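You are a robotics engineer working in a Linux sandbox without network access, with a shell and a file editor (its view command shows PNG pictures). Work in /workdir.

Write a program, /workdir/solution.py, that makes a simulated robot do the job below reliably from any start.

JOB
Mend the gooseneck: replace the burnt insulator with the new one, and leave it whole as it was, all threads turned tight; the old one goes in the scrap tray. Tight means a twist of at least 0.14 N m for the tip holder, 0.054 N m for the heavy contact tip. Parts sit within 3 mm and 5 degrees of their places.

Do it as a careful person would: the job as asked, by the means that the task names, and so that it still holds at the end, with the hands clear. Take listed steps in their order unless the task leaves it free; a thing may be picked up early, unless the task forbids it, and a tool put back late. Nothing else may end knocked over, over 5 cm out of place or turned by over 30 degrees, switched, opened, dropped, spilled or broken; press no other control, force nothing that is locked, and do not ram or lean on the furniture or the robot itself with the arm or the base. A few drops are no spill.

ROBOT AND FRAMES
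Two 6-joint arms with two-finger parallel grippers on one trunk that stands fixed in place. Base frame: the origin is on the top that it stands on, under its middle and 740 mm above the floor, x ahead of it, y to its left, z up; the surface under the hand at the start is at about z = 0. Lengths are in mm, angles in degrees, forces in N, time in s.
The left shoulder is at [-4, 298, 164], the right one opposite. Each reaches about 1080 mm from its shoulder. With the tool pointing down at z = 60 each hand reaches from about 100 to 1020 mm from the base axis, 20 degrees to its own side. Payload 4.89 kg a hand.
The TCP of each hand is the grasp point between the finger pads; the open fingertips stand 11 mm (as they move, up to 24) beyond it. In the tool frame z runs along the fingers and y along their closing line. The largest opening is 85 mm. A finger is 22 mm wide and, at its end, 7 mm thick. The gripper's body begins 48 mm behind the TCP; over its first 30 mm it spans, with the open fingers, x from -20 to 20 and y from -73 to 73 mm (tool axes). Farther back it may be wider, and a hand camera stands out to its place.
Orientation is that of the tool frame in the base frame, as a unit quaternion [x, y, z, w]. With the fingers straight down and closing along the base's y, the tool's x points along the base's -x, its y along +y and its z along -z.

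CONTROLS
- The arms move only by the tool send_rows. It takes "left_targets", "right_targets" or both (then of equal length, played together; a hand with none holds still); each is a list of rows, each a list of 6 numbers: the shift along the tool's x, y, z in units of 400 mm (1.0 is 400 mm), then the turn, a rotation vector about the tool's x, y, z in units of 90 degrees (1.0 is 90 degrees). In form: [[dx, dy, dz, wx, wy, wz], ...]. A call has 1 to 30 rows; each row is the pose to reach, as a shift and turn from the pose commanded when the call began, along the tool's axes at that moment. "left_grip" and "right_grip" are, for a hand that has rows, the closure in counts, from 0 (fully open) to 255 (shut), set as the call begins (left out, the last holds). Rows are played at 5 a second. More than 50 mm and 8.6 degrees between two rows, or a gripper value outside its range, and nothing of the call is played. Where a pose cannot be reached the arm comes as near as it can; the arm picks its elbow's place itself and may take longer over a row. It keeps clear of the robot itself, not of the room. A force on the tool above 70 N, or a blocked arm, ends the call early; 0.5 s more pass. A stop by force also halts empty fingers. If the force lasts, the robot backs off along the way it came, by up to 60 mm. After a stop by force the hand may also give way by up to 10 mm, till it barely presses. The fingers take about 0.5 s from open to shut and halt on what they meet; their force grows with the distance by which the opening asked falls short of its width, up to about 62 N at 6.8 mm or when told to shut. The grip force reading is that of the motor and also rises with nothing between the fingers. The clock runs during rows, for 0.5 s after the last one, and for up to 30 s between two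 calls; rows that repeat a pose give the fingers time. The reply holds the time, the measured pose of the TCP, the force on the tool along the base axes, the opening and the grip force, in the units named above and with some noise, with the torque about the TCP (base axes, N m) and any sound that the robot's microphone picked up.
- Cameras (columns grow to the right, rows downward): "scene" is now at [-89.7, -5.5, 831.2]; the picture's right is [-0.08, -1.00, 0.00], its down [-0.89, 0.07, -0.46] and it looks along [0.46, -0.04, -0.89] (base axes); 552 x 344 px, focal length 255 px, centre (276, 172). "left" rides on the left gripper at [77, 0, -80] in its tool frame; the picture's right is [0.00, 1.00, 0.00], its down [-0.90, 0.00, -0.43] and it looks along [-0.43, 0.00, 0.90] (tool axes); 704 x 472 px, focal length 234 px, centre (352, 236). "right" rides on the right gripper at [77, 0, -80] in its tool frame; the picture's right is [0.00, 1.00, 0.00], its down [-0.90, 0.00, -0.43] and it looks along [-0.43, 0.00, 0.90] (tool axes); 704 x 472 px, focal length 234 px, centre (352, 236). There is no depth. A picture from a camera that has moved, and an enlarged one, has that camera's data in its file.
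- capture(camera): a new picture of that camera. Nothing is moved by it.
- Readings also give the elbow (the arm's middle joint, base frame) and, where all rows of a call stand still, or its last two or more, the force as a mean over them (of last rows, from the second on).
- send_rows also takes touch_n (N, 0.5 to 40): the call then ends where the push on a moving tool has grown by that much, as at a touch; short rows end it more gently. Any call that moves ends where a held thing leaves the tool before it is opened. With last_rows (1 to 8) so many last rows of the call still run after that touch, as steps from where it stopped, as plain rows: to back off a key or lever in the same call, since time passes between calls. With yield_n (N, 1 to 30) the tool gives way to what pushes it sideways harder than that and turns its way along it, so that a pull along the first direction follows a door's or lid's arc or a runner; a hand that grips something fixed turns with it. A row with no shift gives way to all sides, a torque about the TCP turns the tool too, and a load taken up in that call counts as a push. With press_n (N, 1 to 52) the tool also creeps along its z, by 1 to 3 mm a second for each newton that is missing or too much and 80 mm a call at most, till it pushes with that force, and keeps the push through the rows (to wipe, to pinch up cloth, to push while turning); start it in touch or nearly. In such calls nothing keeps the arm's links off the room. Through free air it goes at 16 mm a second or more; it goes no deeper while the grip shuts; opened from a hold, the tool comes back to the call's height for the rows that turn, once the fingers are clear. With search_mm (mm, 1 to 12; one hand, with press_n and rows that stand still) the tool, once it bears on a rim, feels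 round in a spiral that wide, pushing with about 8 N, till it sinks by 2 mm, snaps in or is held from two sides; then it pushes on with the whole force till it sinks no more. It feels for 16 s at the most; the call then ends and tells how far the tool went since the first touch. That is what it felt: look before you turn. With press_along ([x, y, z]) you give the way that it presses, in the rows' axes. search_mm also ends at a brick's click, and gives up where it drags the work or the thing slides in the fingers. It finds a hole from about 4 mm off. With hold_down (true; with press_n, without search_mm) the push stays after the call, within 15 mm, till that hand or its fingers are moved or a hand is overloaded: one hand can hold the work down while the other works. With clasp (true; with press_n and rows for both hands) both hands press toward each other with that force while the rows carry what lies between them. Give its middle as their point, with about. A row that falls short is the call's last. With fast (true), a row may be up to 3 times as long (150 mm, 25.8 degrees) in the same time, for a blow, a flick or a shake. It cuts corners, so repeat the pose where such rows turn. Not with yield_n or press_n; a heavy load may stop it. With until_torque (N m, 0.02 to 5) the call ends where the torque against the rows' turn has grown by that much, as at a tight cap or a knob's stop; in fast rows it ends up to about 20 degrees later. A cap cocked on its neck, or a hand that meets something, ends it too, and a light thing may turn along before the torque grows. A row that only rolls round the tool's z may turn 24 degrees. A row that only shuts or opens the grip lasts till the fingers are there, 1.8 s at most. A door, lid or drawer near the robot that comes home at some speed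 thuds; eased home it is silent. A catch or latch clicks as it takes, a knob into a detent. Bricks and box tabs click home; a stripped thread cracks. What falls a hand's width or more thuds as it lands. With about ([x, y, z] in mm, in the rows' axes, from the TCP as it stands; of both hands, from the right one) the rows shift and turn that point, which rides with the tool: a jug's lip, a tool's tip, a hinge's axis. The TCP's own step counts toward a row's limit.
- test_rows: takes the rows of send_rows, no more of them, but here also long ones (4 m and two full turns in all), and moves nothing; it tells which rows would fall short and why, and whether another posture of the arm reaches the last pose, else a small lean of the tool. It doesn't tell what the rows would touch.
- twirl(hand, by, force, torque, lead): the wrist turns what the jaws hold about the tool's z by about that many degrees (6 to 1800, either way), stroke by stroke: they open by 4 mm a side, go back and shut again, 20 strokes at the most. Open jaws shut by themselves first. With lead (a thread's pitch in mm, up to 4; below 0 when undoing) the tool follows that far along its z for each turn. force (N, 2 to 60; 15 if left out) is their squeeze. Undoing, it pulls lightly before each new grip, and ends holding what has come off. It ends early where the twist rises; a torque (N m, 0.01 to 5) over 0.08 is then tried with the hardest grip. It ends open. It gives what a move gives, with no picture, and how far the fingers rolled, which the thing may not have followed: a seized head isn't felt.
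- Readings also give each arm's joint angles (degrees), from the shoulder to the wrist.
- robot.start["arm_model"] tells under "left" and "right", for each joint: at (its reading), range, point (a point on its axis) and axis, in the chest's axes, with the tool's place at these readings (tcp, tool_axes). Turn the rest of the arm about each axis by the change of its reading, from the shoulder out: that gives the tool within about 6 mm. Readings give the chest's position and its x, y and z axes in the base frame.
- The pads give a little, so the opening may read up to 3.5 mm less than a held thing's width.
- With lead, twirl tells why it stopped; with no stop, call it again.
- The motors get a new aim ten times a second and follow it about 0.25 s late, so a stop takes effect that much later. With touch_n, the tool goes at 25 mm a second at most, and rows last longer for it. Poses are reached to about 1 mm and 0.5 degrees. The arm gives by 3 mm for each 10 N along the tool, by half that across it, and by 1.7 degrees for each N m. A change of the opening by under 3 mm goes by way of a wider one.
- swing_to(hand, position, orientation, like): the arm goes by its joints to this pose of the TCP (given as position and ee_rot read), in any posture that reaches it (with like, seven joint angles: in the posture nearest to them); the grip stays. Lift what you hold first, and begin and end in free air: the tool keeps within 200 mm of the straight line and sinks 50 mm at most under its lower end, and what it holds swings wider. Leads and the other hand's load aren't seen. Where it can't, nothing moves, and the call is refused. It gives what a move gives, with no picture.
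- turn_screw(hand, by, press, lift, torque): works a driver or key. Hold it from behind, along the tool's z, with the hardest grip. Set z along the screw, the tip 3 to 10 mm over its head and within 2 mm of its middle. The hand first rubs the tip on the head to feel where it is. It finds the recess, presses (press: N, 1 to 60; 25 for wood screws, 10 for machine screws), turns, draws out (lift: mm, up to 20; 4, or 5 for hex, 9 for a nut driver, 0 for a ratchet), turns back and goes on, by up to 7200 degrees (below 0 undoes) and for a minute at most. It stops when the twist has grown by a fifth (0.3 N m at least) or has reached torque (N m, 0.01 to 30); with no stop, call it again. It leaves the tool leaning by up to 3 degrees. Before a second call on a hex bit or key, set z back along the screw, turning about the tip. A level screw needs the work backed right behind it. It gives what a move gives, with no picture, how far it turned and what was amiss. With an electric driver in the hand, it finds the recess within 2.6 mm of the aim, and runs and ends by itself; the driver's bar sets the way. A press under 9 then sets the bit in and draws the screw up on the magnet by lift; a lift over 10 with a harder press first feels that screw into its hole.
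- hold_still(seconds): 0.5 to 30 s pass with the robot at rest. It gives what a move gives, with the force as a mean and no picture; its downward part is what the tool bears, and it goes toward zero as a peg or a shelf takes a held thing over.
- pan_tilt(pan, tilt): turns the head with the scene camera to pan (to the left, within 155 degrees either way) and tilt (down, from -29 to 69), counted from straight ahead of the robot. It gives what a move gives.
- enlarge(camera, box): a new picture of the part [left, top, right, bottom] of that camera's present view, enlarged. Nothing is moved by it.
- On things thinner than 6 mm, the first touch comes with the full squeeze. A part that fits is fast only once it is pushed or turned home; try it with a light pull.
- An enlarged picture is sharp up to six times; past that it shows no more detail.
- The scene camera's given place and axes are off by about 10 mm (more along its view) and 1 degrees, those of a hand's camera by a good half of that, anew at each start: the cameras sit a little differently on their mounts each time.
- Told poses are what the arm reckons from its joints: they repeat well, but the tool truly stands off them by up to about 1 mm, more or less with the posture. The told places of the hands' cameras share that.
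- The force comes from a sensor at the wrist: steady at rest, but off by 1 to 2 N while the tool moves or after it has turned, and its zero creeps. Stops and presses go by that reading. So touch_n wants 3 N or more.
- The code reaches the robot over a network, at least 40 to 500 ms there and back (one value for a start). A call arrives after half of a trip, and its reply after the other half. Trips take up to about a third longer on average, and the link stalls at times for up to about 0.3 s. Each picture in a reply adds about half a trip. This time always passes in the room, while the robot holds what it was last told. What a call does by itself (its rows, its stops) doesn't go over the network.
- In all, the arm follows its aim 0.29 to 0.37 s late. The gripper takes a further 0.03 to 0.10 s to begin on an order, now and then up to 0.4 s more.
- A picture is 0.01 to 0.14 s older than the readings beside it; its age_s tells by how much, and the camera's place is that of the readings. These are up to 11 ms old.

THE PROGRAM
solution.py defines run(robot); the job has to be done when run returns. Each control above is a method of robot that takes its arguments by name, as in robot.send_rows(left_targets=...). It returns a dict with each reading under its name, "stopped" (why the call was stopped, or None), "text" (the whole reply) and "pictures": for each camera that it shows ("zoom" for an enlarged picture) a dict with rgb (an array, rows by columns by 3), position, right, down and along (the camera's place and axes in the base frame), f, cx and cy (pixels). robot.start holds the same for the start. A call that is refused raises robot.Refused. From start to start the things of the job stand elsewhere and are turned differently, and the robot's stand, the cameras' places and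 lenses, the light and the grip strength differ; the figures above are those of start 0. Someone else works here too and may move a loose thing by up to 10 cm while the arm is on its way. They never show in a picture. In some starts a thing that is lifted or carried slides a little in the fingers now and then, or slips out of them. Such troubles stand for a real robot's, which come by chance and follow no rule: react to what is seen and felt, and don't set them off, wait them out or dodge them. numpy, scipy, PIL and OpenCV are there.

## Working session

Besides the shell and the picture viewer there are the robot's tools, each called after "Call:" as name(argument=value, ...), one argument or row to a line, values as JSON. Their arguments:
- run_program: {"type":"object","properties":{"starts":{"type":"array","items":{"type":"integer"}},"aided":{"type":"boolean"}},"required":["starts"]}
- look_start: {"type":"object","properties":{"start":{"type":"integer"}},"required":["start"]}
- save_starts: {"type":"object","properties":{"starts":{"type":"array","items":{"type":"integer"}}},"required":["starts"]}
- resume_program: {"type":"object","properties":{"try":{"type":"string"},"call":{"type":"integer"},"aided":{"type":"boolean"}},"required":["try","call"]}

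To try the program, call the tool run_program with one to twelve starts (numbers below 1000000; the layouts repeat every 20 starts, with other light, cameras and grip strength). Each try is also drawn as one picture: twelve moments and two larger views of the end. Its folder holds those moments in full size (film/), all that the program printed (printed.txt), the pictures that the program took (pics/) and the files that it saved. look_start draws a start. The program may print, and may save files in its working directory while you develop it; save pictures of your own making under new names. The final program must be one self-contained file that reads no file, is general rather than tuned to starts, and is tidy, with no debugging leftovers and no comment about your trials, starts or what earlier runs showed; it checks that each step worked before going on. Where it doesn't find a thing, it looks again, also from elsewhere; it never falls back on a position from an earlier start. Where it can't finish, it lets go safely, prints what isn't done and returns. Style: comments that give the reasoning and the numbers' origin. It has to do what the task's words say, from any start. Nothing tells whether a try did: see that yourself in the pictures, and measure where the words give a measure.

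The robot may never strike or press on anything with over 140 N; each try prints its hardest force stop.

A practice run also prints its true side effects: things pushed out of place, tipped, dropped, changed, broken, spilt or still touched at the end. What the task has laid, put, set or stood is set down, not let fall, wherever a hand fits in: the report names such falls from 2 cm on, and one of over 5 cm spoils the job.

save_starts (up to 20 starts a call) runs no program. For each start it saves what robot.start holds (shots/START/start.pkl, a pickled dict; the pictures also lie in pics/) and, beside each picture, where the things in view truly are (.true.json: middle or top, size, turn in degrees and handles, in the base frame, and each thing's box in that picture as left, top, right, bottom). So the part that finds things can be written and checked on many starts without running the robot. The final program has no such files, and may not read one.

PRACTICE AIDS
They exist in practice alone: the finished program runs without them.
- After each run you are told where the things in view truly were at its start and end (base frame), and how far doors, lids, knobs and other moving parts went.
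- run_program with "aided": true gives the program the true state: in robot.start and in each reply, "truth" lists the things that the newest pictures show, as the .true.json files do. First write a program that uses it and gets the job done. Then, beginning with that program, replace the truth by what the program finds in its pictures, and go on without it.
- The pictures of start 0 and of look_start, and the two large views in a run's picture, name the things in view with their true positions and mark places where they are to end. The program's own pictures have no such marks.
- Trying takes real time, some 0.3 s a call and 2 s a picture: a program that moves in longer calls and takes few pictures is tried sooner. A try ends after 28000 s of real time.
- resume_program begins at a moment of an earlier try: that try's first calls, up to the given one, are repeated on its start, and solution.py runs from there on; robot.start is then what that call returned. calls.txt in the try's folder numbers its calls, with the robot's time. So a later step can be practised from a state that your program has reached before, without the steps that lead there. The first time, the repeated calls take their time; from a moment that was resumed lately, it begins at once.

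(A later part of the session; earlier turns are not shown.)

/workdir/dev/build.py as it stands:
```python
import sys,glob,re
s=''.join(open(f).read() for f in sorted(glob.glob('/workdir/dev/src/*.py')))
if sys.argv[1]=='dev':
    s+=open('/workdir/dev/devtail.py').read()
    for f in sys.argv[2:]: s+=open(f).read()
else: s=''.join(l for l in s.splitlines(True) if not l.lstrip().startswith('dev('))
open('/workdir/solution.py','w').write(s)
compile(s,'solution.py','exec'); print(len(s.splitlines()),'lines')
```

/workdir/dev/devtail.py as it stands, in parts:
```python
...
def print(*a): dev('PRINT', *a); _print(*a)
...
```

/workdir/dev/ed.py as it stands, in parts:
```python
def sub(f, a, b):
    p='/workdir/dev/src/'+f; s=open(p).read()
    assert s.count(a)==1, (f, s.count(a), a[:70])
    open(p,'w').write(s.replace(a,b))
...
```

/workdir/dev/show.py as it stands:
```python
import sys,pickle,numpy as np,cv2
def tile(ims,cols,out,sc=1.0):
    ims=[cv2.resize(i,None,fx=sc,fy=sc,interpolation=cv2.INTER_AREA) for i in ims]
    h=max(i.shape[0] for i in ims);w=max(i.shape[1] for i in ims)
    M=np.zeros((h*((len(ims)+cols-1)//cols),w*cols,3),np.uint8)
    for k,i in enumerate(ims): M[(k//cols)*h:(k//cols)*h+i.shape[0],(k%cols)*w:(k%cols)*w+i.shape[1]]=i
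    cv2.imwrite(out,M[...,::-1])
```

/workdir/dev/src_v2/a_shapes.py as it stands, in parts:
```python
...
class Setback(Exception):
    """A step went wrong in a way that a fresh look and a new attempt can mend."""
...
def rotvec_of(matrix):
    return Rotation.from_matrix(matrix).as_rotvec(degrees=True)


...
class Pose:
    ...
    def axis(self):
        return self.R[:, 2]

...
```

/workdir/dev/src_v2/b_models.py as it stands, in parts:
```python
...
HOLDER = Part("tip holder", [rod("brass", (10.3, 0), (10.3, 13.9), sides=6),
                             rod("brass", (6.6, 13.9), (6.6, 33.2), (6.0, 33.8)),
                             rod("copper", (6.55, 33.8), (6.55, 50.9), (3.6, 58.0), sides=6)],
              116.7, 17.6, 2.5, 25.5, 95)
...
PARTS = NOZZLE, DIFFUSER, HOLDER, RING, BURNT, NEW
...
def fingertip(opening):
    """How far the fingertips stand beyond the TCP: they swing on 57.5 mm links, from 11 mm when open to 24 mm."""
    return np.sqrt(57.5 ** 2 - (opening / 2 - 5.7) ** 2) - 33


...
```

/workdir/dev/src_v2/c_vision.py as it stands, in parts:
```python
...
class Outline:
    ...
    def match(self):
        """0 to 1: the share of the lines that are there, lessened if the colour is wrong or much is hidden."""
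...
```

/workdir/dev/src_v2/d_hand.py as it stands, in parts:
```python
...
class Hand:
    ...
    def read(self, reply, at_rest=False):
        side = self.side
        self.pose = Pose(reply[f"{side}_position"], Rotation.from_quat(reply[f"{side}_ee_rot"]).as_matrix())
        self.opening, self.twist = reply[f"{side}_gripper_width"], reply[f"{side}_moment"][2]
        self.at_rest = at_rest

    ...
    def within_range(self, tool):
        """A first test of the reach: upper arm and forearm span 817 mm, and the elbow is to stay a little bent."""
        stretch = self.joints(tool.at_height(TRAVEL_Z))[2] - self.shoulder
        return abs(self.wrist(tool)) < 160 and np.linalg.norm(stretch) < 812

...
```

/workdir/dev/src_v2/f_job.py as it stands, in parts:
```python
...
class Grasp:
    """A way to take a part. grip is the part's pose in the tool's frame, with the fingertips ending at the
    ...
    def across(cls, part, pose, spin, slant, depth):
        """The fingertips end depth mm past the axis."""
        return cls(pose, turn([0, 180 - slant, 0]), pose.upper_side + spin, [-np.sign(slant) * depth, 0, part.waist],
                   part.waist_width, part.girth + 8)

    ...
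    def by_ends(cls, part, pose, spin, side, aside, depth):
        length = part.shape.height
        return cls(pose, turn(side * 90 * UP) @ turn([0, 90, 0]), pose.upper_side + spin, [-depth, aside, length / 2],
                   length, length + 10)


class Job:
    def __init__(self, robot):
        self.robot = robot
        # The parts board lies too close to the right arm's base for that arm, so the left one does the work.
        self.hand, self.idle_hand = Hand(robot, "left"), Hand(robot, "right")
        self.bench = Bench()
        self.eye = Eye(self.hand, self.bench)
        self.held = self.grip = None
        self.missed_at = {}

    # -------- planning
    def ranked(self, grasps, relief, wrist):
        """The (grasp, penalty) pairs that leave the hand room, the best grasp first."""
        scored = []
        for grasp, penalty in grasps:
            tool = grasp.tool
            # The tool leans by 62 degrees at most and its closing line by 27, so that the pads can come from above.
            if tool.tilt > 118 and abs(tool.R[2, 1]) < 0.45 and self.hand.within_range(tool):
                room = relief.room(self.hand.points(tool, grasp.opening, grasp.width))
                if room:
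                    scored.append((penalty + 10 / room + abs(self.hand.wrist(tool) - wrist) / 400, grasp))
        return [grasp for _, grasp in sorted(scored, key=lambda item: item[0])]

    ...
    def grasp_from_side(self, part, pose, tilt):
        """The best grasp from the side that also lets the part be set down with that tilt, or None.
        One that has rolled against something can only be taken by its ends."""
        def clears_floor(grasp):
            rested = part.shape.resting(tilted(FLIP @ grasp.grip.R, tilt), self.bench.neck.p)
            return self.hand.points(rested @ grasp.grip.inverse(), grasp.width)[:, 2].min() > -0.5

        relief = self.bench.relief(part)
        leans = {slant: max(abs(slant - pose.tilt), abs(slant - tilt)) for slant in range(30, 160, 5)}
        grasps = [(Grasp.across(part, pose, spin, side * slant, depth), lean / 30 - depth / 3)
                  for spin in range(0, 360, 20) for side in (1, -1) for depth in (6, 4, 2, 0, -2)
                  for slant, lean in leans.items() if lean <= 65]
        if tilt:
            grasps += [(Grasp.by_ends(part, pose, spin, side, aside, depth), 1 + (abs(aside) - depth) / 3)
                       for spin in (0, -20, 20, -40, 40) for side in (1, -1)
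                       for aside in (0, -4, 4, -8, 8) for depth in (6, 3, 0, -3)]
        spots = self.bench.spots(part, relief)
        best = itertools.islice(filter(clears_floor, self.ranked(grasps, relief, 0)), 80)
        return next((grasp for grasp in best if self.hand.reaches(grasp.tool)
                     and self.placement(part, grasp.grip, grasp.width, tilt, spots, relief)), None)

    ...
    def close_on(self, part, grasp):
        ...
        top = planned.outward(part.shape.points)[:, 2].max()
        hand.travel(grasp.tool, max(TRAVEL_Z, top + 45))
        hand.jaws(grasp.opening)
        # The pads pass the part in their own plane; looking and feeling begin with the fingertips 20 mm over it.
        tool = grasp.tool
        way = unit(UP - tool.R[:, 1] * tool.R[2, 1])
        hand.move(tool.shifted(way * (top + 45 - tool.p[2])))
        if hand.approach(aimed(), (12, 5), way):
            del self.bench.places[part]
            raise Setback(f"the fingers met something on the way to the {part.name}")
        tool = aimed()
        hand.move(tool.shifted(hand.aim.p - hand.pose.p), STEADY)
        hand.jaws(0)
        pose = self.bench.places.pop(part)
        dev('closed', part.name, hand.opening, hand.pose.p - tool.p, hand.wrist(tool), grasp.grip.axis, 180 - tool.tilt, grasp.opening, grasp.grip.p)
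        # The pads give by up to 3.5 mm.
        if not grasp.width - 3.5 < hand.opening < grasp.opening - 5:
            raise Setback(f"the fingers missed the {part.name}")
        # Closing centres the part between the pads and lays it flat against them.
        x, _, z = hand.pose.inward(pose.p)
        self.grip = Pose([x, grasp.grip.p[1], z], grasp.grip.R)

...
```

```bash
cd /workdir && grep -n -i "holder\|TESTDROP\|limit" runs/027_start86/log.txt | cut -c1-260 | head -80; cat dev/off.py; cat dev/devtail.py
```

```text
12:[54 79s] TESTDROP nozzle lift 17 [301.  -50.1 167. ]
25:[105 159s] TESTDROP gas diffuser lift 31 [300.9 -50.3 188.4]
33:[143 216s] STEP take off the tip holder
34:[148 225s] confirm tip holder 0.89 [-0.32  0.12  0.  ]   T[300.0, -50.0, 134.0] 0
35:[152 232s] confirm tip holder 0.90 [ 0.2  -0.01  0.  ]   T[300.0, -50.0, 134.0] 0
36:[154 235s] closed tip holder 17.60 [-0.08  0.13 -0.12] -131.97 [ 0.  0. -1.] 0.00 33.60 [-0.    0.   26.92]
43:[185 289s] TESTDROP tip holder lift 22 [299.4 -53.8 172.5]
45:[188 293s] PRINT Setback: test drop tip holder
47:[197 310s] on_neck tip holder 0.14 [-0.81 -1.    0.46] 1.48   T[217.0, -132.0, 9.0] 95
50:[207 320s] lead tip holder 0.69 [ 225.81 -123.5     7.57] 95.80   T[217.0, -132.0, 9.0] 95
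51:[216 340s] examine tip holder 0.87 [ 225.35 -123.45    8.26] 95.18   T[217.0, -132.0, 9.0] 95
56:[230 364s] TESTDROP seat ring lift 29 [300.9 -49.4 149.7]
68:[281 437s] TESTDROP burnt insulator lift 20 [300.1 -49.8 143.5]
89:[369 572s] TESTDROP seat ring over [298.  -49.5 154.8]
99:[412 640s] STEP put on the tip holder
100:[420 651s] confirm tip holder 0.79 [-0.53  0.02  0.  ]   T[217.0, -132.0, 9.0] 95
101:[424 656s] confirm tip holder 0.80 [-0.34  0.24  0.  ]   T[217.0, -132.0, 9.0] 95
102:[426 659s] closed tip holder 0.00 [ 0.67 -1.17  3.69] 108.93 [-1.    0.    0.09] 19.92 28.60 [25.4   0.   22.27]
103:[426 659s] PRINT Setback: the fingers missed the tip holder
105:[437 680s] on_neck tip holder 0.14 [0.52 1.06 0.7 ] 1.23   T[219.0, -136.0, 9.0] 95
108:[447 689s] lead tip holder 0.73 [ 227.09 -127.24    7.57] 94.37   T[219.0, -136.0, 9.0] 95
109:[456 709s] examine tip holder 0.86 [ 226.73 -127.29    7.78] 95.05   T[219.0, -136.0, 9.0] 95
110:[465 727s] confirm tip holder 0.79 [-0.49  0.28  0.  ]   T[219.0, -136.0, 9.0] 95
111:[469 731s] confirm tip holder 0.80 [0.02 0.07 0.  ]   T[219.0, -136.0, 9.0] 95
112:[471 735s] closed tip holder 0.00 [ 0.01 -0.66  2.31] 114.71 [-1.    0.    0.09] 19.92 28.60 [25.58  0.   24.26]
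113:[471 735s] PRINT Setback: the fingers missed the tip holder
115:[482 756s] on_neck tip holder 0.14 [0.34 1.31 0.79] 1.36   T[222.0, -140.0, 9.0] 95
118:[492 765s] lead tip holder 0.72 [ 229.75 -131.31    7.57] 94.32   T[222.0, -140.0, 9.0] 95
119:[501 788s] examine tip holder 0.87 [ 228.91 -131.07    7.98] 95.01   T[222.0, -140.0, 9.0] 95
120:[510 805s] confirm tip holder 0.79 [-0.3   0.05  0.  ]   T[222.0, -140.0, 9.0] 95
121:[514 810s] confirm tip holder 0.81 [-0.22 -0.13  0.  ]   T[222.0, -140.0, 9.0] 95
122:[516 813s] closed tip holder 0.00 [ 0.03 -0.36  4.92] 115.83 [-1.    0.    0.09] 19.92 28.60 [25.58  0.   24.26]
123:[516 813s] PRINT Setback: the fingers missed the tip holder
125:[527 835s] on_neck tip holder 0.14 [0.32 1.21 1.03] 1.35   T[225.0, -143.0, 9.0] 95
128:[537 844s] lead tip holder 0.70 [ 232.5  -133.66    7.57] 94.29   T[225.0, -143.0, 9.0] 95
129:[546 865s] examine tip holder 0.86 [ 231.86 -133.66    7.93] 95.12   T[225.0, -143.0, 9.0] 95
130:[555 881s] confirm tip holder 0.79 [-0.19  0.71  0.  ]   T[225.0, -143.0, 9.0] 95
131:[559 886s] confirm tip holder 0.81 [-0.03  0.1   0.  ]   T[225.0, -143.0, 9.0] 95
132:[561 888s] PRINT Setback: stopped in row 1 (left hand): the force on the tool passed its limit at 70 N (the readings are from after the stop); the commanded pose is now the measured one
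133:[573 903s] confirm tip holder 0.44 [4.67 5.11 0.  ]   T[234.0, -132.0, 9.0] 95
134:[573 903s] PRINT Setback: the tip holder is not where it was
136:[583 921s] on_neck tip holder 0.14 [0.5  1.14 0.97] 1.33   T[234.0, -132.0, 9.0] 95
139:[593 930s] lead tip holder 0.70 [ 241.29 -122.37    7.57] 94.18   T[234.0, -132.0, 9.0] 95
141:[602 951s] examine tip holder 0.85 [ 241.   -122.78    7.85] 94.98   T[234.0, -132.0, 9.0] 95
142:[611 969s] confirm tip holder 0.81 [-0.44  0.6   0.  ]   T[234.0, -132.0, 9.0] 95
143:[615 974s] confirm tip holder 0.82 [0. 0. 0.]   T[234.0, -132.0, 9.0] 95
144:[617 976s] closed tip holder 0.00 [ 0.07 -0.12  1.92] 109.05 [-1.    0.   -0.09] 22.33 28.60 [25.23  0.   28.71]
145:[617 976s] PRINT Setback: the fingers missed the tip holder
147:[628 998s] on_neck tip holder 0.17 [0.81 1.07 0.72] 2.07   T[236.0, -135.0, 9.0] 95
150:[638 1006s] lead tip holder 0.70 [ 243.5  -125.42    7.57] 94.14   T[236.0, -135.0, 9.0] 95
151:[647 1031s] examine tip holder 0.85 [ 243.34 -125.42    8.24] 94.99   T[236.0, -135.0, 9.0] 95
152:[656 1050s] confirm tip holder 0.83 [-0.88  0.1   0.  ]   T[236.0, -135.0, 9.0] 95
153:[660 1055s] confirm tip holder 0.80 [-0.1  -0.11  0.  ]   T[236.0, -135.0, 9.0] 95
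154:[662 1058s] closed tip holder 0.00 [0.61 0.4  1.06] 114.53 [-1.  0. -0.] 20.59 28.60 [25.5   0.   26.49]
155:[662 1058s] PRINT Setback: the fingers missed the tip holder
157:[673 1079s] on_neck tip holder 0.16 [0.19 1.14 0.69] 1.47   T[238.0, -136.0, 9.0] 95
160:[683 1088s] lead tip holder 0.71 [ 246.   -127.48    7.57] 94.78   T[238.0, -136.0, 9.0] 95
161:[692 1109s] examine tip holder 0.85 [ 245.19 -127.61    8.01] 95.08   T[238.0, -136.0, 9.0] 95
162:[701 1129s] confirm tip holder 0.81 [-0.63  0.24  0.  ]   T[238.0, -136.0, 9.0] 95
163:[705 1134s] confirm tip holder 0.81 [0.18 0.16 0.  ]   T[238.0, -136.0, 9.0] 95
164:[707 1137s] closed tip holder 0.00 [0.08 0.46 1.38] 108.25 [-1.  0. -0.] 20.61 28.60 [25.5   0.   26.49]
165:[707 1137s] PRINT Setback: the fingers missed the tip holder
166:[707 1137s] PRINT Stopped: one step went wrong again and again. Not done: put on the tip holder; tighten the contact tip; put on the gas diffuser; put on the nozzle; see that the burnt insulator is in the scrap tray
import sys,glob,time,pickle; sys.path.insert(0,'dev')
from show import *
for f in sorted(glob.glob('dev/src/*.py')): exec(compile(open(f).read(),f,'exec'))
np.set_printoptions(suppress=True,precision=2,linewidth=170)
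TN={'long nozzle':NOZZLE,'gas diffuser':DIFFUSER,'tip holder':HOLDER,'nozzle seat ring':RING,'burnt insulator':BURNT,'new insulator':NEW}
KN=dict(nozzle=NOZZLE,diffuser=DIFFUSER,holder=HOLDER,ring=RING,burnt=BURNT,new=NEW)
def draw(v,shape,pose,im=None,col=(0,255,0)):
    im=v.rgb.copy() if im is None else im
    o=Outline(v,shape,pose)
    for p,s in zip(o.pixels,v.shows(o.points)):
        if s: cv2.circle(im,(int(round(p[0]*8)),int(round(p[1]*8))),6,col,-1,cv2.LINE_AA,3)
    return im
def load(st,run='012'):
    L=pickle.load(open(f'runs/{run}_start{st}/log.pkl','rb'))
    for l in L:
        p=l['pic']; R=np.array([p[k] for k in('right','down','along')]).T@CAMERA_MOUNT.R.T
        l['tool']=Pose(l['p'],R); p['position']=l['tool'].outward(CAMERA_MOUNT.p)
    return L
def neckpos(L):
    return np.array([t for t in L[0]['truth'] if t['name']=='long nozzle'][0]['centre'])*[1,1,0]
def dev(*a): print(*[f'{x:.2f}' if isinstance(x,(float,np.floating)) else x for x in a])
class End(BaseException): pass
class Replay:
    class Refused(Exception): pass
    def __init__(s,run,stop=10**9):
        s.start,s.R=pickle.load(open(f'runs/{run}/replies.pkl','rb')); s.i=0; s.stop=stop
        files=sorted(glob.glob(f'runs/{run}/pics/*_zoom.png'),key=lambda f:int(f.split('/')[-1].split('_')[0]))
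        s.files=dict(zip([i for i,r in enumerate(s.R) if r[0]=='enlarge' and not isinstance(r[2],str)],files))
        import re
        m=[l for l in open(f'runs/{run}/log.txt') if '] cal ' in l]
        if m:
            g=re.findall(r'\[([^\]]*)\]',m[-1]); n=np.array(g[1].split(),float); s.error=Pose(n[:3],turn(n[3:6])); s.neck=Pose(np.array(g[2].split(),float))
            s.tint=None; s.tint=s.view(min(s.files)+1).bench
    def reply(s,i):
        r=s.R[i][2]
        if i in s.files: r=dict(r,pictures=dict(zoom=dict(r['pictures']['zoom'],rgb=cv2.imread(s.files[i])[...,::-1].copy())))
        return r
    def view(s,n):
        r=[x[2] for x in s.R[:n] if 'left_position' in x[2]][-1]
        v=View(s.reply(n-1)['pictures']['zoom'],r['left_position'],s.error,s.tint)
        for b in fingers(r['left_gripper_width'],1): v.hide(b,v.tool)
        return v
    def job(s,n):
        "a Job whose next look gives picture n"
        j=Job(s); j.hand.read([x[2] for x in s.R[:n] if 'left_position' in x[2]][-1],True); j.hand.aim=j.hand.pose; s.i=n-1
        j.eye.error,j.eye.bench_tint,j.bench.neck=s.error,s.tint,s.neck
        return j
    def __getattr__(s,k):
        def f(**kw):
            if s.i>=min(s.stop,len(s.R)): raise End
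            assert s.R[s.i][0]==k,(s.i,k,s.R[s.i][0]); s.i+=1
            r=s.reply(s.i-1)
            if isinstance(r,str): raise s.Refused(r)
            return r
        return f


# ---- development only
import pickle, time as _time, traceback
np.set_printoptions(suppress=True, precision=2, linewidth=200)
_LOG = []; _REPLIES = []; _TRUTH = {}; _T = [0]
_NAMES = {'nozzle': 'long nozzle', 'seat ring': 'nozzle seat ring'}
def dev(*a):
    t = _TRUTH.get(_NAMES.get(a[1], a[1])) if len(a) > 1 and isinstance(a[1], str) else None
    _LOG.append(f'[{len(_REPLIES)} {_T[0]:.0f}s] ' + ' '.join(f'{x:.2f}' if isinstance(x, (float, np.floating)) else str(x) for x in a) + (f"   T{t['centre']} {t['tilt']}" if t and a[0] in ('examine', 'confirm', 'on_neck', 'in_hand', 'lead') else ''))
_print = print
def print(*a): dev('PRINT', *a); _print(*a)
class _Rec:
    def __init__(s, r): s.r = r; s.start = r.start; s.Refused = r.Refused
    def __getattr__(s, k):
        def f(**kw):
            try: r = getattr(s.r, k)(**kw)
            except s.Refused as e: _REPLIES.append((k, kw, str(e))); raise
            c = dict(r); c['pictures'] = {n: {a: b for a, b in p.items() if a != 'rgb'} for n, p in r.get('pictures', {}).items()}
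            _REPLIES.append((k, kw, c)); _T[0] = r.get('time', _T[0])
            for t in r.get('truth', []): _TRUTH[t['name']] = t
            if 'heard' in r: dev('heard', r['heard'], r.get('left_position'))
            return r
        return f
_run = run
def run(robot):
    try: _run(_Rec(robot))
    except Exception: print(traceback.format_exc())
    finally:
        open('log.txt', 'w').write('\n'.join(_LOG) + '\n')
        pickle.dump((robot.start, _REPLIES), open('replies.pkl', 'wb'))
```

```bash
cd /workdir && cat dev/mc.py; cat dev/ed.py; grep -n "dev(" dev/src/f_job.py | cut -c1-220; grep -h "closed" runs/0*/log.txt | grep -v "0.  0. -1\." | awk '{$1="";$2=""; print}' | grep -i "holder" | cut -c1-170 | head -60
```

```text
exec(open('/workdir/dev/off.py').read())
import collections
def dev(*a): pass
r=Replay('018_start58'); rng=np.random.default_rng(int(sys.argv[1])); N=int(sys.argv[2])
sh=np.array([60,420,164.]); calls=[0]
def reach(h,G):
    calls[0]+=1
    for T in (G,G.at_height(max(G.p[2],TRAVEL_Z))):
        c=T.outward(-242*UP); side=turn(h.mid_yaw(T)*UP)[:,1]; back=c-100*unit(np.cross(T.axis,side))
        if np.linalg.norm(back+127*side-sh)>822: return False
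        if np.hypot(c[0]-60,c[1]+420)<(230 if T.tilt<170 else 170): return False
        if c[0]<50: return False
    return True
ORDER=(NOZZLE,DIFFUSER,HOLDER,RING,BURNT,NEW)
def scene(part):
    j=r.job(38); b=j.bench; b.neck=Pose([rng.choice([250,300]),rng.choice([-50,-100,-150]),0])
    b.tray=Pose(b.neck.p+[0,140,0],turn(90*UP)); b.board=Pose(b.neck.p+[25,-150,0])
    j.hand.reaches=lambda T:reach(j.hand,T)
    for p in ORDER[:5]: b.places[p]=b.neck.shifted(p.seat*UP)
    def rand(part,centre,sig,ways):
        rel=b.relief(part)
        while True:
            tilt=rng.choice(ways); R=turn(rng.uniform(0,360)*UP)@turn([tilt,0,0])
            spot=b.floor(centre+rng.normal(0,sig,3)); pose=part.shape.resting(R,spot); pts=pose.outward(part.shape.points)
            if (pts[:,2]>rel.at(pts)-0.3).all(): return pose
    b.places[NEW]=rand(NEW,b.neck.p,70,[0])
    for p in ORDER:
        spot=b.spots(p,b.relief(p))[0]
        if p is part: break
        b.places[p]=Pose(spot)
    if 'tray' in sys.argv:
        if part is not BURNT: b.places[BURNT]=Pose(b.tray.p+[0,0,4])
        while True:
            b.places[part]=rand(part,b.tray.p,40,[0] if part is RING else [part.lying])
            if b.in_tray(part,b.places[part]): break
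    elif 'near' in sys.argv: b.places[part]=rand(part,b.neck.p,30,[0] if 'up' in sys.argv else [part.lying]*5+[180]*(part is NEW))
    elif 'up' in sys.argv: b.places[part]=rand(part,b.places[NEW].p if part is NEW else spot,55,[0])
    elif part is DIFFUSER: b.places[part]=rand(part,spot if rng.random()<0.5 else b.neck.p,45,[90])
    else: b.places[part]=rand(part,spot if rng.random()<0.5 else b.neck.p,45,[180]+[part.lying]*5 if part not in(HOLDER,NOZZLE,RING) else [0,0,0,0,0,0,0,90] if part is RING else [part.lying])
    steps=[]
    def take(p,g): j.held,j.grip,j.hand.opening=p,g.grip,g.width; del b.places[p]; steps.append('t')
    def nudge(p):
        pose=b.places[p]; P=[x for x in sorted(j.pushes(p,pose),key=lambda i:i[0])[:40] if h.reaches(x[1])]
        if not P: return False
        d=P[0][2].p-P[0][1].p; drag=abs(np.linalg.norm(d)-20)<.1
        m=pose.outward(p.shape.middle)+(d*0.5 if drag else d-8*unit(d)); b.places[p]=p.shape.resting(pose.R,b.floor(m)); steps.extend('n'*(100 if drag else 10))
        return True
    j.nudge=nudge; j.take=take; j.eye.find_tray=lambda:0; j.looks_empty=lambda s:True; j.inspect=lambda:True
    h=j.hand
    def go(goal,*a,**k): h.aim=h.pose=goal; return True
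    h.travel=h.move=h.approach=go; h.jaws=h.rise=lambda *a:None
    return j,steps
for part in [KN[k] for k in sys.argv if k in KN] or ORDER:
    c=collections.Counter(); t=time.time(); calls[0]=0
    for i in range(N):
        j,steps=scene(part); p0=j.bench.places[part]
        try: j.fetch(part); c[len(steps)]+=1
        except Setback as e:
            c['fail']+=1
            if len(sys.argv)>3: print('  ',j.bench.neck.p[:2],(p0.outward(part.shape.middle)-j.bench.neck.p).round(),p0.axis,len(steps),str(e)[9:26])
    print(part.name,dict(c),f'{(time.time()-t)/N:.1f}s',calls[0]/N,flush=True)
def sub(f, a, b):
    p='/workdir/dev/src/'+f; s=open(p).read()
    assert s.count(a)==1, (f, s.count(a), a[:70])
    open(p,'w').write(s.replace(a,b))
def between(f,a,b,new):
    p='/workdir/dev/src/'+f; s=open(p).read(); i=s.index(a); k=s.index(b,i); open(p,'w').write(s[:i]+new+s[k:])
232:        dev('closed', part.name, hand.opening, hand.pose.p - tool.p, hand.wrist(tool), grasp.grip.axis, 180 - tool.tilt, grasp.opening, grasp.grip.p)
296:        dev('set', part.name, hand.pose.p - tool.p, tool.tilt)
332:        dev('nudge', part.name, start.p, end.p, start.tilt)
378:            dev('pull', hand.pose.p[2] - height, hand.pose.p - hand.aim.p)
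394:            dev('tighten', hand.twist - idle, hand.wrist(hand.pose), hand.opening)
405:            dev('stroke', binds, (hand.pose @ self.grip).p[2] - HOLDER.seat, hand.pose.p - hand.aim.p, hand.twist)
412:                dev('seated', (hand.pose @ self.grip).p[2] - HOLDER.seat, hand.twist, hand.wrist(hand.aim))
460:        dev('entry', part.name, (hand.pose @ self.grip).p - neck.p - entry * UP, hand.aim.p - hand.pose.p)
471:            dev('peck', part.name, over_seat(), (hand.pose @ self.grip).p - neck.p)
474:                dev('snap', over_seat())
570:        dev('STEP', _)
  closed tip holder 17.60 [-0.47 -0.13 0.68] -128.30 0 33.60 [-0. 0. 34.92]
  closed tip holder 17.60 [-0.08 0.31 -0.22] -123.90 0 33.60 [-0. 0. 34.92]
  closed tip holder 17.60 [-0.16 -0.11 -0.32] -128.50 0 33.60 [-0. 0. 26.92]
  closed tip holder 17.60 [-0.02 -0.65 -0.02] 32.72 0 33.60 [-0. 0. 26.92]
  closed tip holder 17.60 [ 0.14 0.18 -0.32] -128.54 0 33.60 [-0. 0. 26.92]
  closed tip holder 17.60 [ 0.45 -0.03 -0.32] -124.05 0 33.60 [-0. 0. 26.92]
  closed tip holder 17.60 [ 0.14 0.3 -0.22] 91.33 0 33.60 [-0. 0. 26.92]
  closed tip holder 17.60 [-0.39 0.28 0.68] -128.34 0 33.60 [-0. 0. 26.92]
  closed tip holder 17.60 [-1.05 -0.4 0.17] 62.86 0 33.60 [-0. 0. 26.92]
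  closed tip holder 17.70 [-0.51 -0.09 -0.12] -131.73 0 33.60 [-0. 0. 26.92]
  closed tip holder 17.70 [ 0.09 0.79 -0.12] 88.20 0 33.60 [-0. 0. 26.92]
  closed tip holder 17.60 [ 0.04 0.18 -0.42] -128.11 0 33.60 [-0. 0. 26.92]
  closed tip holder 17.70 [-0.35 0.04 -0.22] -123.80 0 33.60 [-0. 0. 26.92]
  closed tip holder 17.60 [ 0.1 0.07 -0.42] -131.68 0 33.60 [-0. 0. 26.92]
  closed tip holder 17.60 [-0.26 0.14 0.37] 60.72 0 33.60 [-0. 0. 26.92]
  closed tip holder 17.60 [-0.27 -0.23 -0.24] -124.09 0 33.60 [-0. 0. 26.92]
  closed tip holder 17.60 [ 0.11 0.14 -0.23] -125.02 0 33.60 [-0. 0. 26.92]
  closed tip holder 17.60 [ 0.7 0.22 -0.4 ] -129.60 0 33.60 [-0. 0. 26.92]
  closed tip holder 17.60 [-0.16 0.08 0.04] -123.27 0 33.60 [-0. 0. 26.92]
  closed tip holder 17.60 [ 0.28 -0.1 -0.7 ] -137.87 0 33.60 [-0. 0. 26.92]
  closed tip holder 17.60 [-0.08 0.1 -0.11] -121.40 0 33.60 [-0. 0. 26.92]
  closed tip holder 17.60 [ 0.21 0.01 -0.28] -133.34 0 33.60 [-0. 0. 26.92]
  closed tip holder 13.20 [-0.24 0.33 -0.23] -30.03 [1. 0. 0.09] 0.05 28.60 [-24.88 0. 16.29]
  closed tip holder 13.20 [ 0.25 0.27 -0.45] 118.02 [ 0.87 0. -0.5 ] 35.00 28.60 [-22.08 0. 37.24]
  closed tip holder 13.30 [0.41 0.1 0.41] -32.51 [0.97 0. 0.26] 9.80 28.60 [-23.6 0. 14.03]
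  closed tip holder 13.30 [-0.19 -0.17 0.11] 73.89 [ 0.82 0. -0.57] 39.98 28.60 [-20.89 0. 39.12]
  closed tip holder 13.20 [-0.03 0.55 0. ] -41.17 [ 0.87 0. -0.5 ] 35.02 28.60 [-22.08 0. 37.24]
  closed tip holder 13.20 [ 0.27 -0.05 0.17] 155.24 [ 0.87 0. -0.5 ] 34.80 28.60 [-22.08 0. 37.24]
  closed tip holder 58.00 [-0.22 -0.48 -0.22] 31.07 [ 0. -1. 0.] 5.00 68.00 [ 4. 29. 16.57]
  closed tip holder 13.10 [ 0.02 -0.16 -0.29] 123.56 [ 0.87 0. -0.5 ] 35.00 28.60 [-22.08 0. 37.24]
  closed tip holder 13.20 [-0.05 0.15 -0.06] 121.61 [ 0.87 0. -0.5 ] 34.93 28.60 [-21.08 0. 38.98]
  closed tip holder 13.30 [-0.36 0.35 -0.23] 17.59 [1. 0. 0.09] 0.31 28.60 [-24.88 0. 16.29]
  closed tip holder 13.30 [-0.47 0.43 -0.47] 158.46 [ 0.87 0. -0.5 ] 35.02 28.60 [-22.08 0. 37.24]
  closed tip holder 13.30 [ 0.35 -0.03 -0.25] 131.11 [-0.98 0. 0.17] 2.20 28.60 [24.42 0. 16.13]
  closed tip holder 13.30 [-0.33 -0.34 -0.09] 113.12 [ 0.91 0. -0.42] 29.99 28.60 [-23.96 0. 33.46]
  closed tip holder 13.30 [0.12 0.45 0.52] 145.92 [-1. 0. 0.09] 1.22 28.60 [25.23 0. 20.28]
  closed tip holder 13.30 [ 0.25 -0.47 -0.26] 115.08 [ 0.87 0. -0.5 ] 34.99 28.60 [-22.08 0. 37.24]
  closed tip holder 12.90 [ 0.01 -0.09 0.21] -33.33 [-0.71 0. -0.71] 27.99 28.60 [16.62 0. 43.94]
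  closed tip holder 0.00 [ 0.67 -1.17 3.69] 108.93 [-1. 0. 0.09] 19.92 28.60 [25.4 0. 22.27]
  closed tip holder 0.00 [ 0.01 -0.66 2.31] 114.71 [-1. 0. 0.09] 19.92 28.60 [25.58 0. 24.26]
  closed tip holder 0.00 [ 0.03 -0.36 4.92] 115.83 [-1. 0. 0.09] 19.92 28.60 [25.58 0. 24.26]
  closed tip holder 0.00 [ 0.07 -0.12 1.92] 109.05 [-1. 0. -0.09] 22.33 28.60 [25.23 0. 28.71]
  closed tip holder 0.00 [0.61 0.4 1.06] 114.53 [-1. 0. -0.] 20.59 28.60 [25.5 0. 26.49]
  closed tip holder 0.00 [0.08 0.46 1.38] 108.25 [-1. 0. -0.] 20.61 28.60 [25.5 0. 26.49]
  closed tip holder 13.10 [-0.21 -0.52 -0.35] 26.99 [-1. 0. 0.09] 0.15 28.60 [24.88 0. 16.29]
  closed tip holder 13.10 [ 0.5 -0.21 0.05] 117.03 [ 0.87 0. -0.5 ] 35.02 28.60 [-22.08 0. 37.24]
  closed tip holder 13.10 [ 0.26 -0.06 0.36] 80.59 [-1. 0. 0.09] 0.21 28.60 [24.88 0. 16.29]
  closed tip holder 13.10 [-0.13 0.62 -0.37] 117.47 [ 0.87 0. -0.5 ] 35.00 28.60 [-22.08 0. 37.24]
  closed tip holder 0.00 [-0.2 -0.3 1.93] -7.29 [1. 0. 0.09] 19.92 28.60 [-25.58 0. 24.26]
  closed tip holder 0.00 [-1.01 -0.47 3.73] -12.63 [1. 0. 0.09] 19.93 28.60 [-25.4 0. 22.27]
  closed tip holder 33.60 [ 0.52 -2.56 9.63] 46.24 [0. 1. 0.] 4.82 68.00 [ -0. -29. 19.57]
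  closed tip holder 0.00 [-0.91 0.04 1.56] -37.39 [1. 0. 0.] 20.55 28.60 [-25.5 0. 26.49]
  closed tip holder 0.00 [-1.06 0.17 2.34] -38.31 [1. 0. 0.] 20.55 28.60 [-25.5 0. 26.49]
  closed tip holder 0.00 [-0.06 -0.91 2.13] -39.07 [1. 0. 0.] 20.54 28.60 [-25.5 0. 26.49]
  closed tip holder 0.00 [-0.04 0.01 2.26] -37.62 [1. 0. 0.] 20.55 28.60 [-25.5 0. 26.49]
  closed tip holder 0.00 [-0.5 -0.42 3.13] -39.01 [1. 0. 0.] 20.54 28.60 [-25.5 0. 26.49]
```

View /workdir/runs/027_start86/film.png

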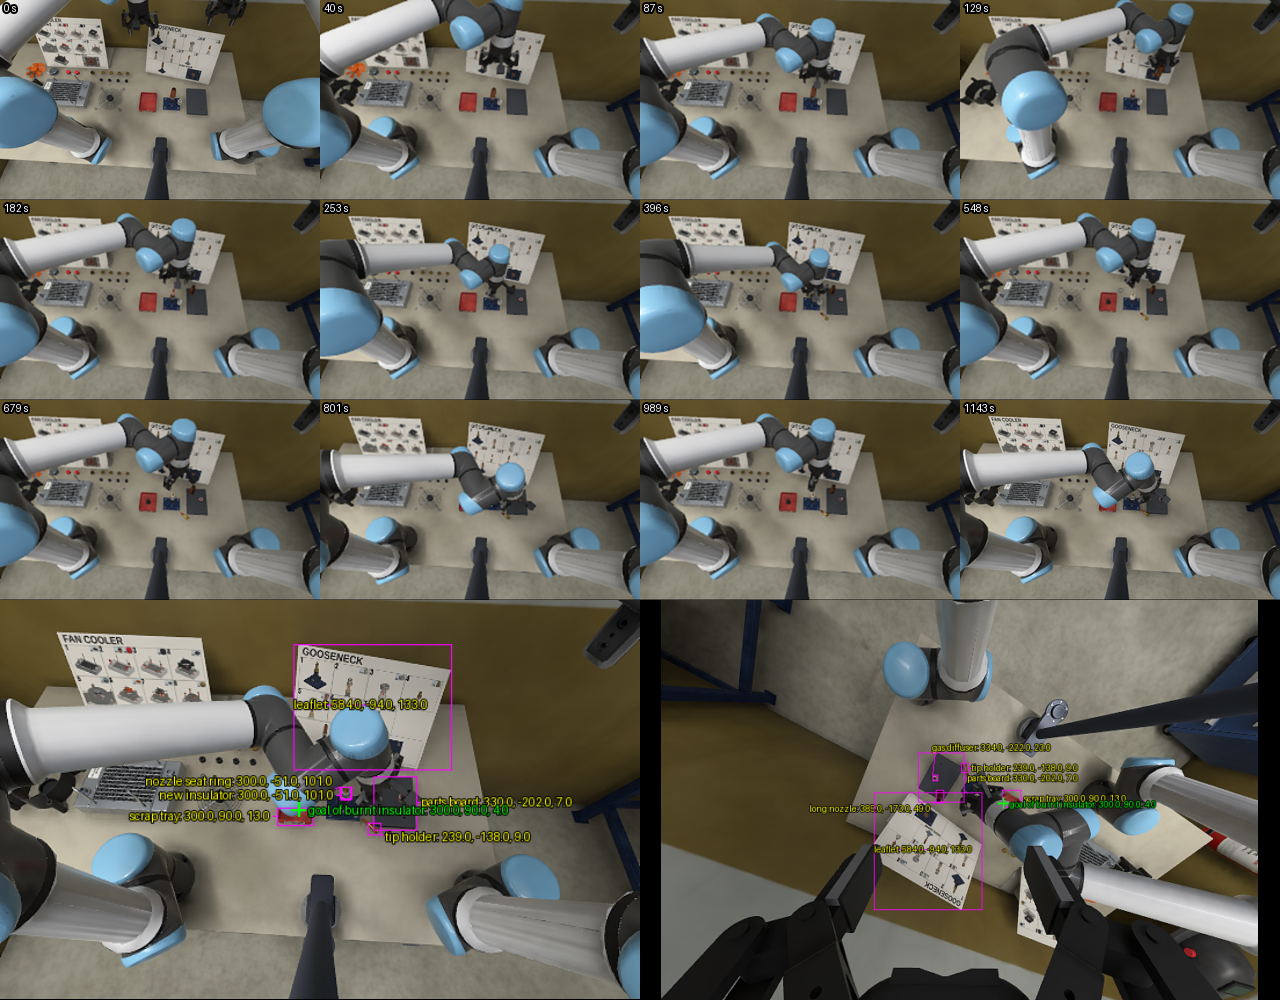

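```bash
cd /workdir && cat > /tmp/dep.py <<'E'
exec(open('/workdir/dev/off.py').read())
import re,collections
P={p.name:p for p in PARTS}
C=collections.defaultdict(list)
for f in sorted(glob.glob('runs/0*/log.txt')):
    L=open(f).read().split('\n')
    for i,l in enumerate(L):
        m=re.match(r'\[.*?\] closed ([a-z ]+) ([\d.]+) \[(.*?)\] (\S+) \[(.*?)\] (\S+) (\S+) \[(.*?)\]',l)
        if not m: continue
        p=P[m[1]]; ax=np.array(m[5].split(),float); g=np.array(m[8].split(),float)
        if ax[2]<-0.96: continue
        if abs(ax[1])>.9: kind='ends'; d=fingertip(p.shape.height)-g[2]
        else: kind='across'; d=fingertip(p.waist_width)-(g+ax*p.waist)[2]; d/=max(abs(ax[0]),.1)
        nxt=[x for x in L[i+1:i+4]]
        res='miss' if any('missed' in x for x in nxt[:1]) else 'slip' if any('slipped' in x for x in nxt) else 'ok'
        C[p.name,kind,round(d),round(float(m[6])/10)*10].append(res)
for k in sorted(C): print(k,dict(collections.Counter(C[k])))
E
python /tmp/dep.py
```

```text
('burnt insulator', 'across', -2, 30) {'ok': 1}
('burnt insulator', 'across', 2, 40) {'ok': 1}
('burnt insulator', 'across', 4, 40) {'ok': 3}
('burnt insulator', 'across', 6, 30) {'ok': 1}
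('burnt insulator', 'ends', 0, 40) {'ok': 1}
('burnt insulator', 'ends', 6, 10) {'ok': 1}
('gas diffuser', 'across', 0, 10) {'ok': 1}
('gas diffuser', 'across', 2, 30) {'ok': 1}
('gas diffuser', 'across', 2, 40) {'ok': 1}
('gas diffuser', 'across', 4, 20) {'ok': 2}
('gas diffuser', 'across', 4, 30) {'ok': 3}
('gas diffuser', 'across', 6, 10) {'ok': 1}
('gas diffuser', 'ends', -3, 20) {'ok': 1}
('gas diffuser', 'ends', -3, 40) {'ok': 1}
('gas diffuser', 'ends', 6, 20) {'ok': 1}
('new insulator', 'across', 0, 60) {'ok': 1}
('new insulator', 'across', 2, 40) {'ok': 2}
('new insulator', 'across', 4, 30) {'ok': 2}
('new insulator', 'across', 4, 40) {'ok': 3}
('new insulator', 'across', 6, 0) {'ok': 3}
('new insulator', 'across', 6, 20) {'ok': 1}
('new insulator', 'ends', -3, 10) {'ok': 2}
('new insulator', 'ends', -3, 20) {'ok': 1}
('nozzle', 'across', -2, 30) {'ok': 1}
('nozzle', 'across', -2, 40) {'ok': 1}
('nozzle', 'across', 0, 30) {'ok': 1}
('nozzle', 'across', 2, 0) {'ok': 1}
('nozzle', 'across', 4, 30) {'ok': 2}
('nozzle', 'across', 6, 30) {'ok': 1}
('nozzle', 'across', 6, 40) {'ok': 2}
('nozzle', 'ends', 6, 0) {'ok': 1}
('nozzle', 'ends', 6, 20) {'ok': 1}
('seat ring', 'across', 2, 50) {'miss': 1}
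('seat ring', 'across', 6, 20) {'ok': 1}
('seat ring', 'across', 6, 30) {'ok': 1}
('seat ring', 'across', 6, 40) {'ok': 1}
('seat ring', 'across', 12, 0) {'ok': 1}
('seat ring', 'across', 13, 0) {'ok': 1}
('seat ring', 'across', 14, 0) {'ok': 1}
('seat ring', 'across', 15, 0) {'ok': 1}
('seat ring', 'across', 22, 0) {'ok': 1}
('tip holder', 'across', -2, 20) {'miss': 11}
('tip holder', 'across', -2, 30) {'ok': 2}
('tip holder', 'across', 0, 20) {'miss': 2}
('tip holder', 'across', 0, 30) {'ok': 2}
('tip holder', 'across', 0, 40) {'ok': 7}
('tip holder', 'across', 2, 0) {'ok': 1}
('tip holder', 'across', 2, 30) {'ok': 1}
('tip holder', 'across', 4, 0) {'ok': 1}
('tip holder', 'across', 4, 10) {'ok': 1}
('tip holder', 'across', 6, 0) {'ok': 4}
('tip holder', 'ends', 0, 0) {'miss': 1}
('tip holder', 'ends', 3, 0) {'ok': 1}
```

```bash
cd /workdir && cat > /tmp/p.py <<'E'
exec(open('/workdir/dev/ed.py').read())
f='f_job.py'
sub(f,"""        self.missed_at = {}
""","""        self.missed_at, self.failed_grasps = {}, []
""")
sub(f,'''        """The (grasp, penalty) pairs that leave the hand room, the best grasp first."""
        scored = []
''','''        """Of the (grasp, penalty) pairs, the grasps that leave the hand room and have not failed, the best first."""
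        def has_failed(tool):
            return any(np.linalg.norm(tool.p - old.p) < 15 and np.linalg.norm(rotvec_of(tool.R.T @ old.R)) < 15
                       for old in self.failed_grasps)

        scored = []
''')
sub(f,"if tool.tilt > 118 and abs(tool.R[2, 1]) < 0.45 and self.hand.within_range(tool):","if tool.tilt > 118 and abs(tool.R[2, 1]) < 0.45 and self.hand.within_range(tool) and not has_failed(tool):")
sub(f,"""        grasps = [(Grasp.across(part, pose, spin, side * slant, depth), lean / 30 - depth / 3)
                  for spin in range(0, 360, 20) for side in (1, -1) for depth in (6, 4, 2, 0, -2)
                  for slant, lean in leans.items() if lean <= 65]
        if tilt:
            grasps += [(Grasp.by_ends(part, pose, spin, side, aside, depth), 1 + (abs(aside) - depth) / 3)
                       for spin in (0, -20, 20, -40, 40) for side in (1, -1)
                       for aside in (0, -4, 4, -8, 8) for depth in (6, 3, 0, -3)]
""","""        # The pads ride up over a round side unless their lower corner, 11 mm from the middle, gets past the axis.
        grasps = [(Grasp.across(part, pose, spin, side * slant, depth), lean / 30 - depth / 3)
                  for spin in range(0, 360, 20) for side in (1, -1) for depth in (6, 4, 2, 0, -2)
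                  for slant, lean in leans.items() if lean <= 65 and depth + 11 * abs(np.cos(np.radians(slant))) > 2.5]
        if tilt:
            # The contact tip's end, only 7 mm across, has to be covered by the pad.
            depths = (6, 3) if part is HOLDER else (6, 3, 0, -3)
            grasps += [(Grasp.by_ends(part, pose, spin, side, aside, depth), 1 + (abs(aside) - depth) / 3)
                       for spin in (0, -20, 20, -40, 40) for side in (1, -1)
                       for aside in (0, -4, 4, -8, 8) for depth in depths]
""")
sub(f,"""            del self.bench.places[part]
            raise Setback(f"the fingers met something on the way to the {part.name}")
""","""            del self.bench.places[part]
            self.failed_grasps.append(tool)
            raise Setback(f"the fingers met something on the way to the {part.name}")
""")
sub(f,"""            raise Setback(f"the fingers missed the {part.name}")
""","""            self.failed_grasps.append(tool)
            raise Setback(f"the fingers missed the {part.name}")
""")
E
python /tmp/p.py && (timeout 550 python dev/mc.py 1 40 holder near > /tmp/a.txt 2>&1 & timeout 550 python dev/mc.py 2 60 holder > /tmp/b.txt 2>&1; wait; cat /tmp/a.txt /tmp/b.txt)
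```

```text
   [300. -50.] [ 48. -68.   8.] [ 0.94 -0.33 -0.09] 122 older would not s
   [ 250. -100.] [55.  3.  8.] [-0.27  0.96 -0.09] 122 older would not s
   [ 250. -150.] [ 36. -18.  15.] [-0.44  0.89 -0.09] 10 no room to take t
   [250. -50.] [37. 19. 15.] [-0.83  0.55 -0.09] 122 older would not s
   [ 250. -150.] [ 37. -59.   8.] [ 0.98  0.19 -0.09] 32 older would not s
tip holder {3: 25, 'fail': 5, 13: 3, 2: 3, 4: 1, 23: 2, 104: 1} 12.5s 54.075
   [250. -50.] [111.  14.   8.] [ 0.36 -0.93 -0.09] 50 older would not s
   [ 250. -100.] [ -78. -223.    8.] [-0.98  0.16 -0.09] 0 no room to take t
   [ 250. -150.] [  43. -300.    8.] [-0.67  0.73 -0.09] 0 no room to take t
tip holder {2: 10, 3: 41, 13: 2, 'fail': 3, 14: 2, 23: 1, 4: 1} 9.1s 37.516666666666666
```

```bash
cd /workdir && python dev/build.py dev dev/drop3.py
```

```text
1776 lines
```

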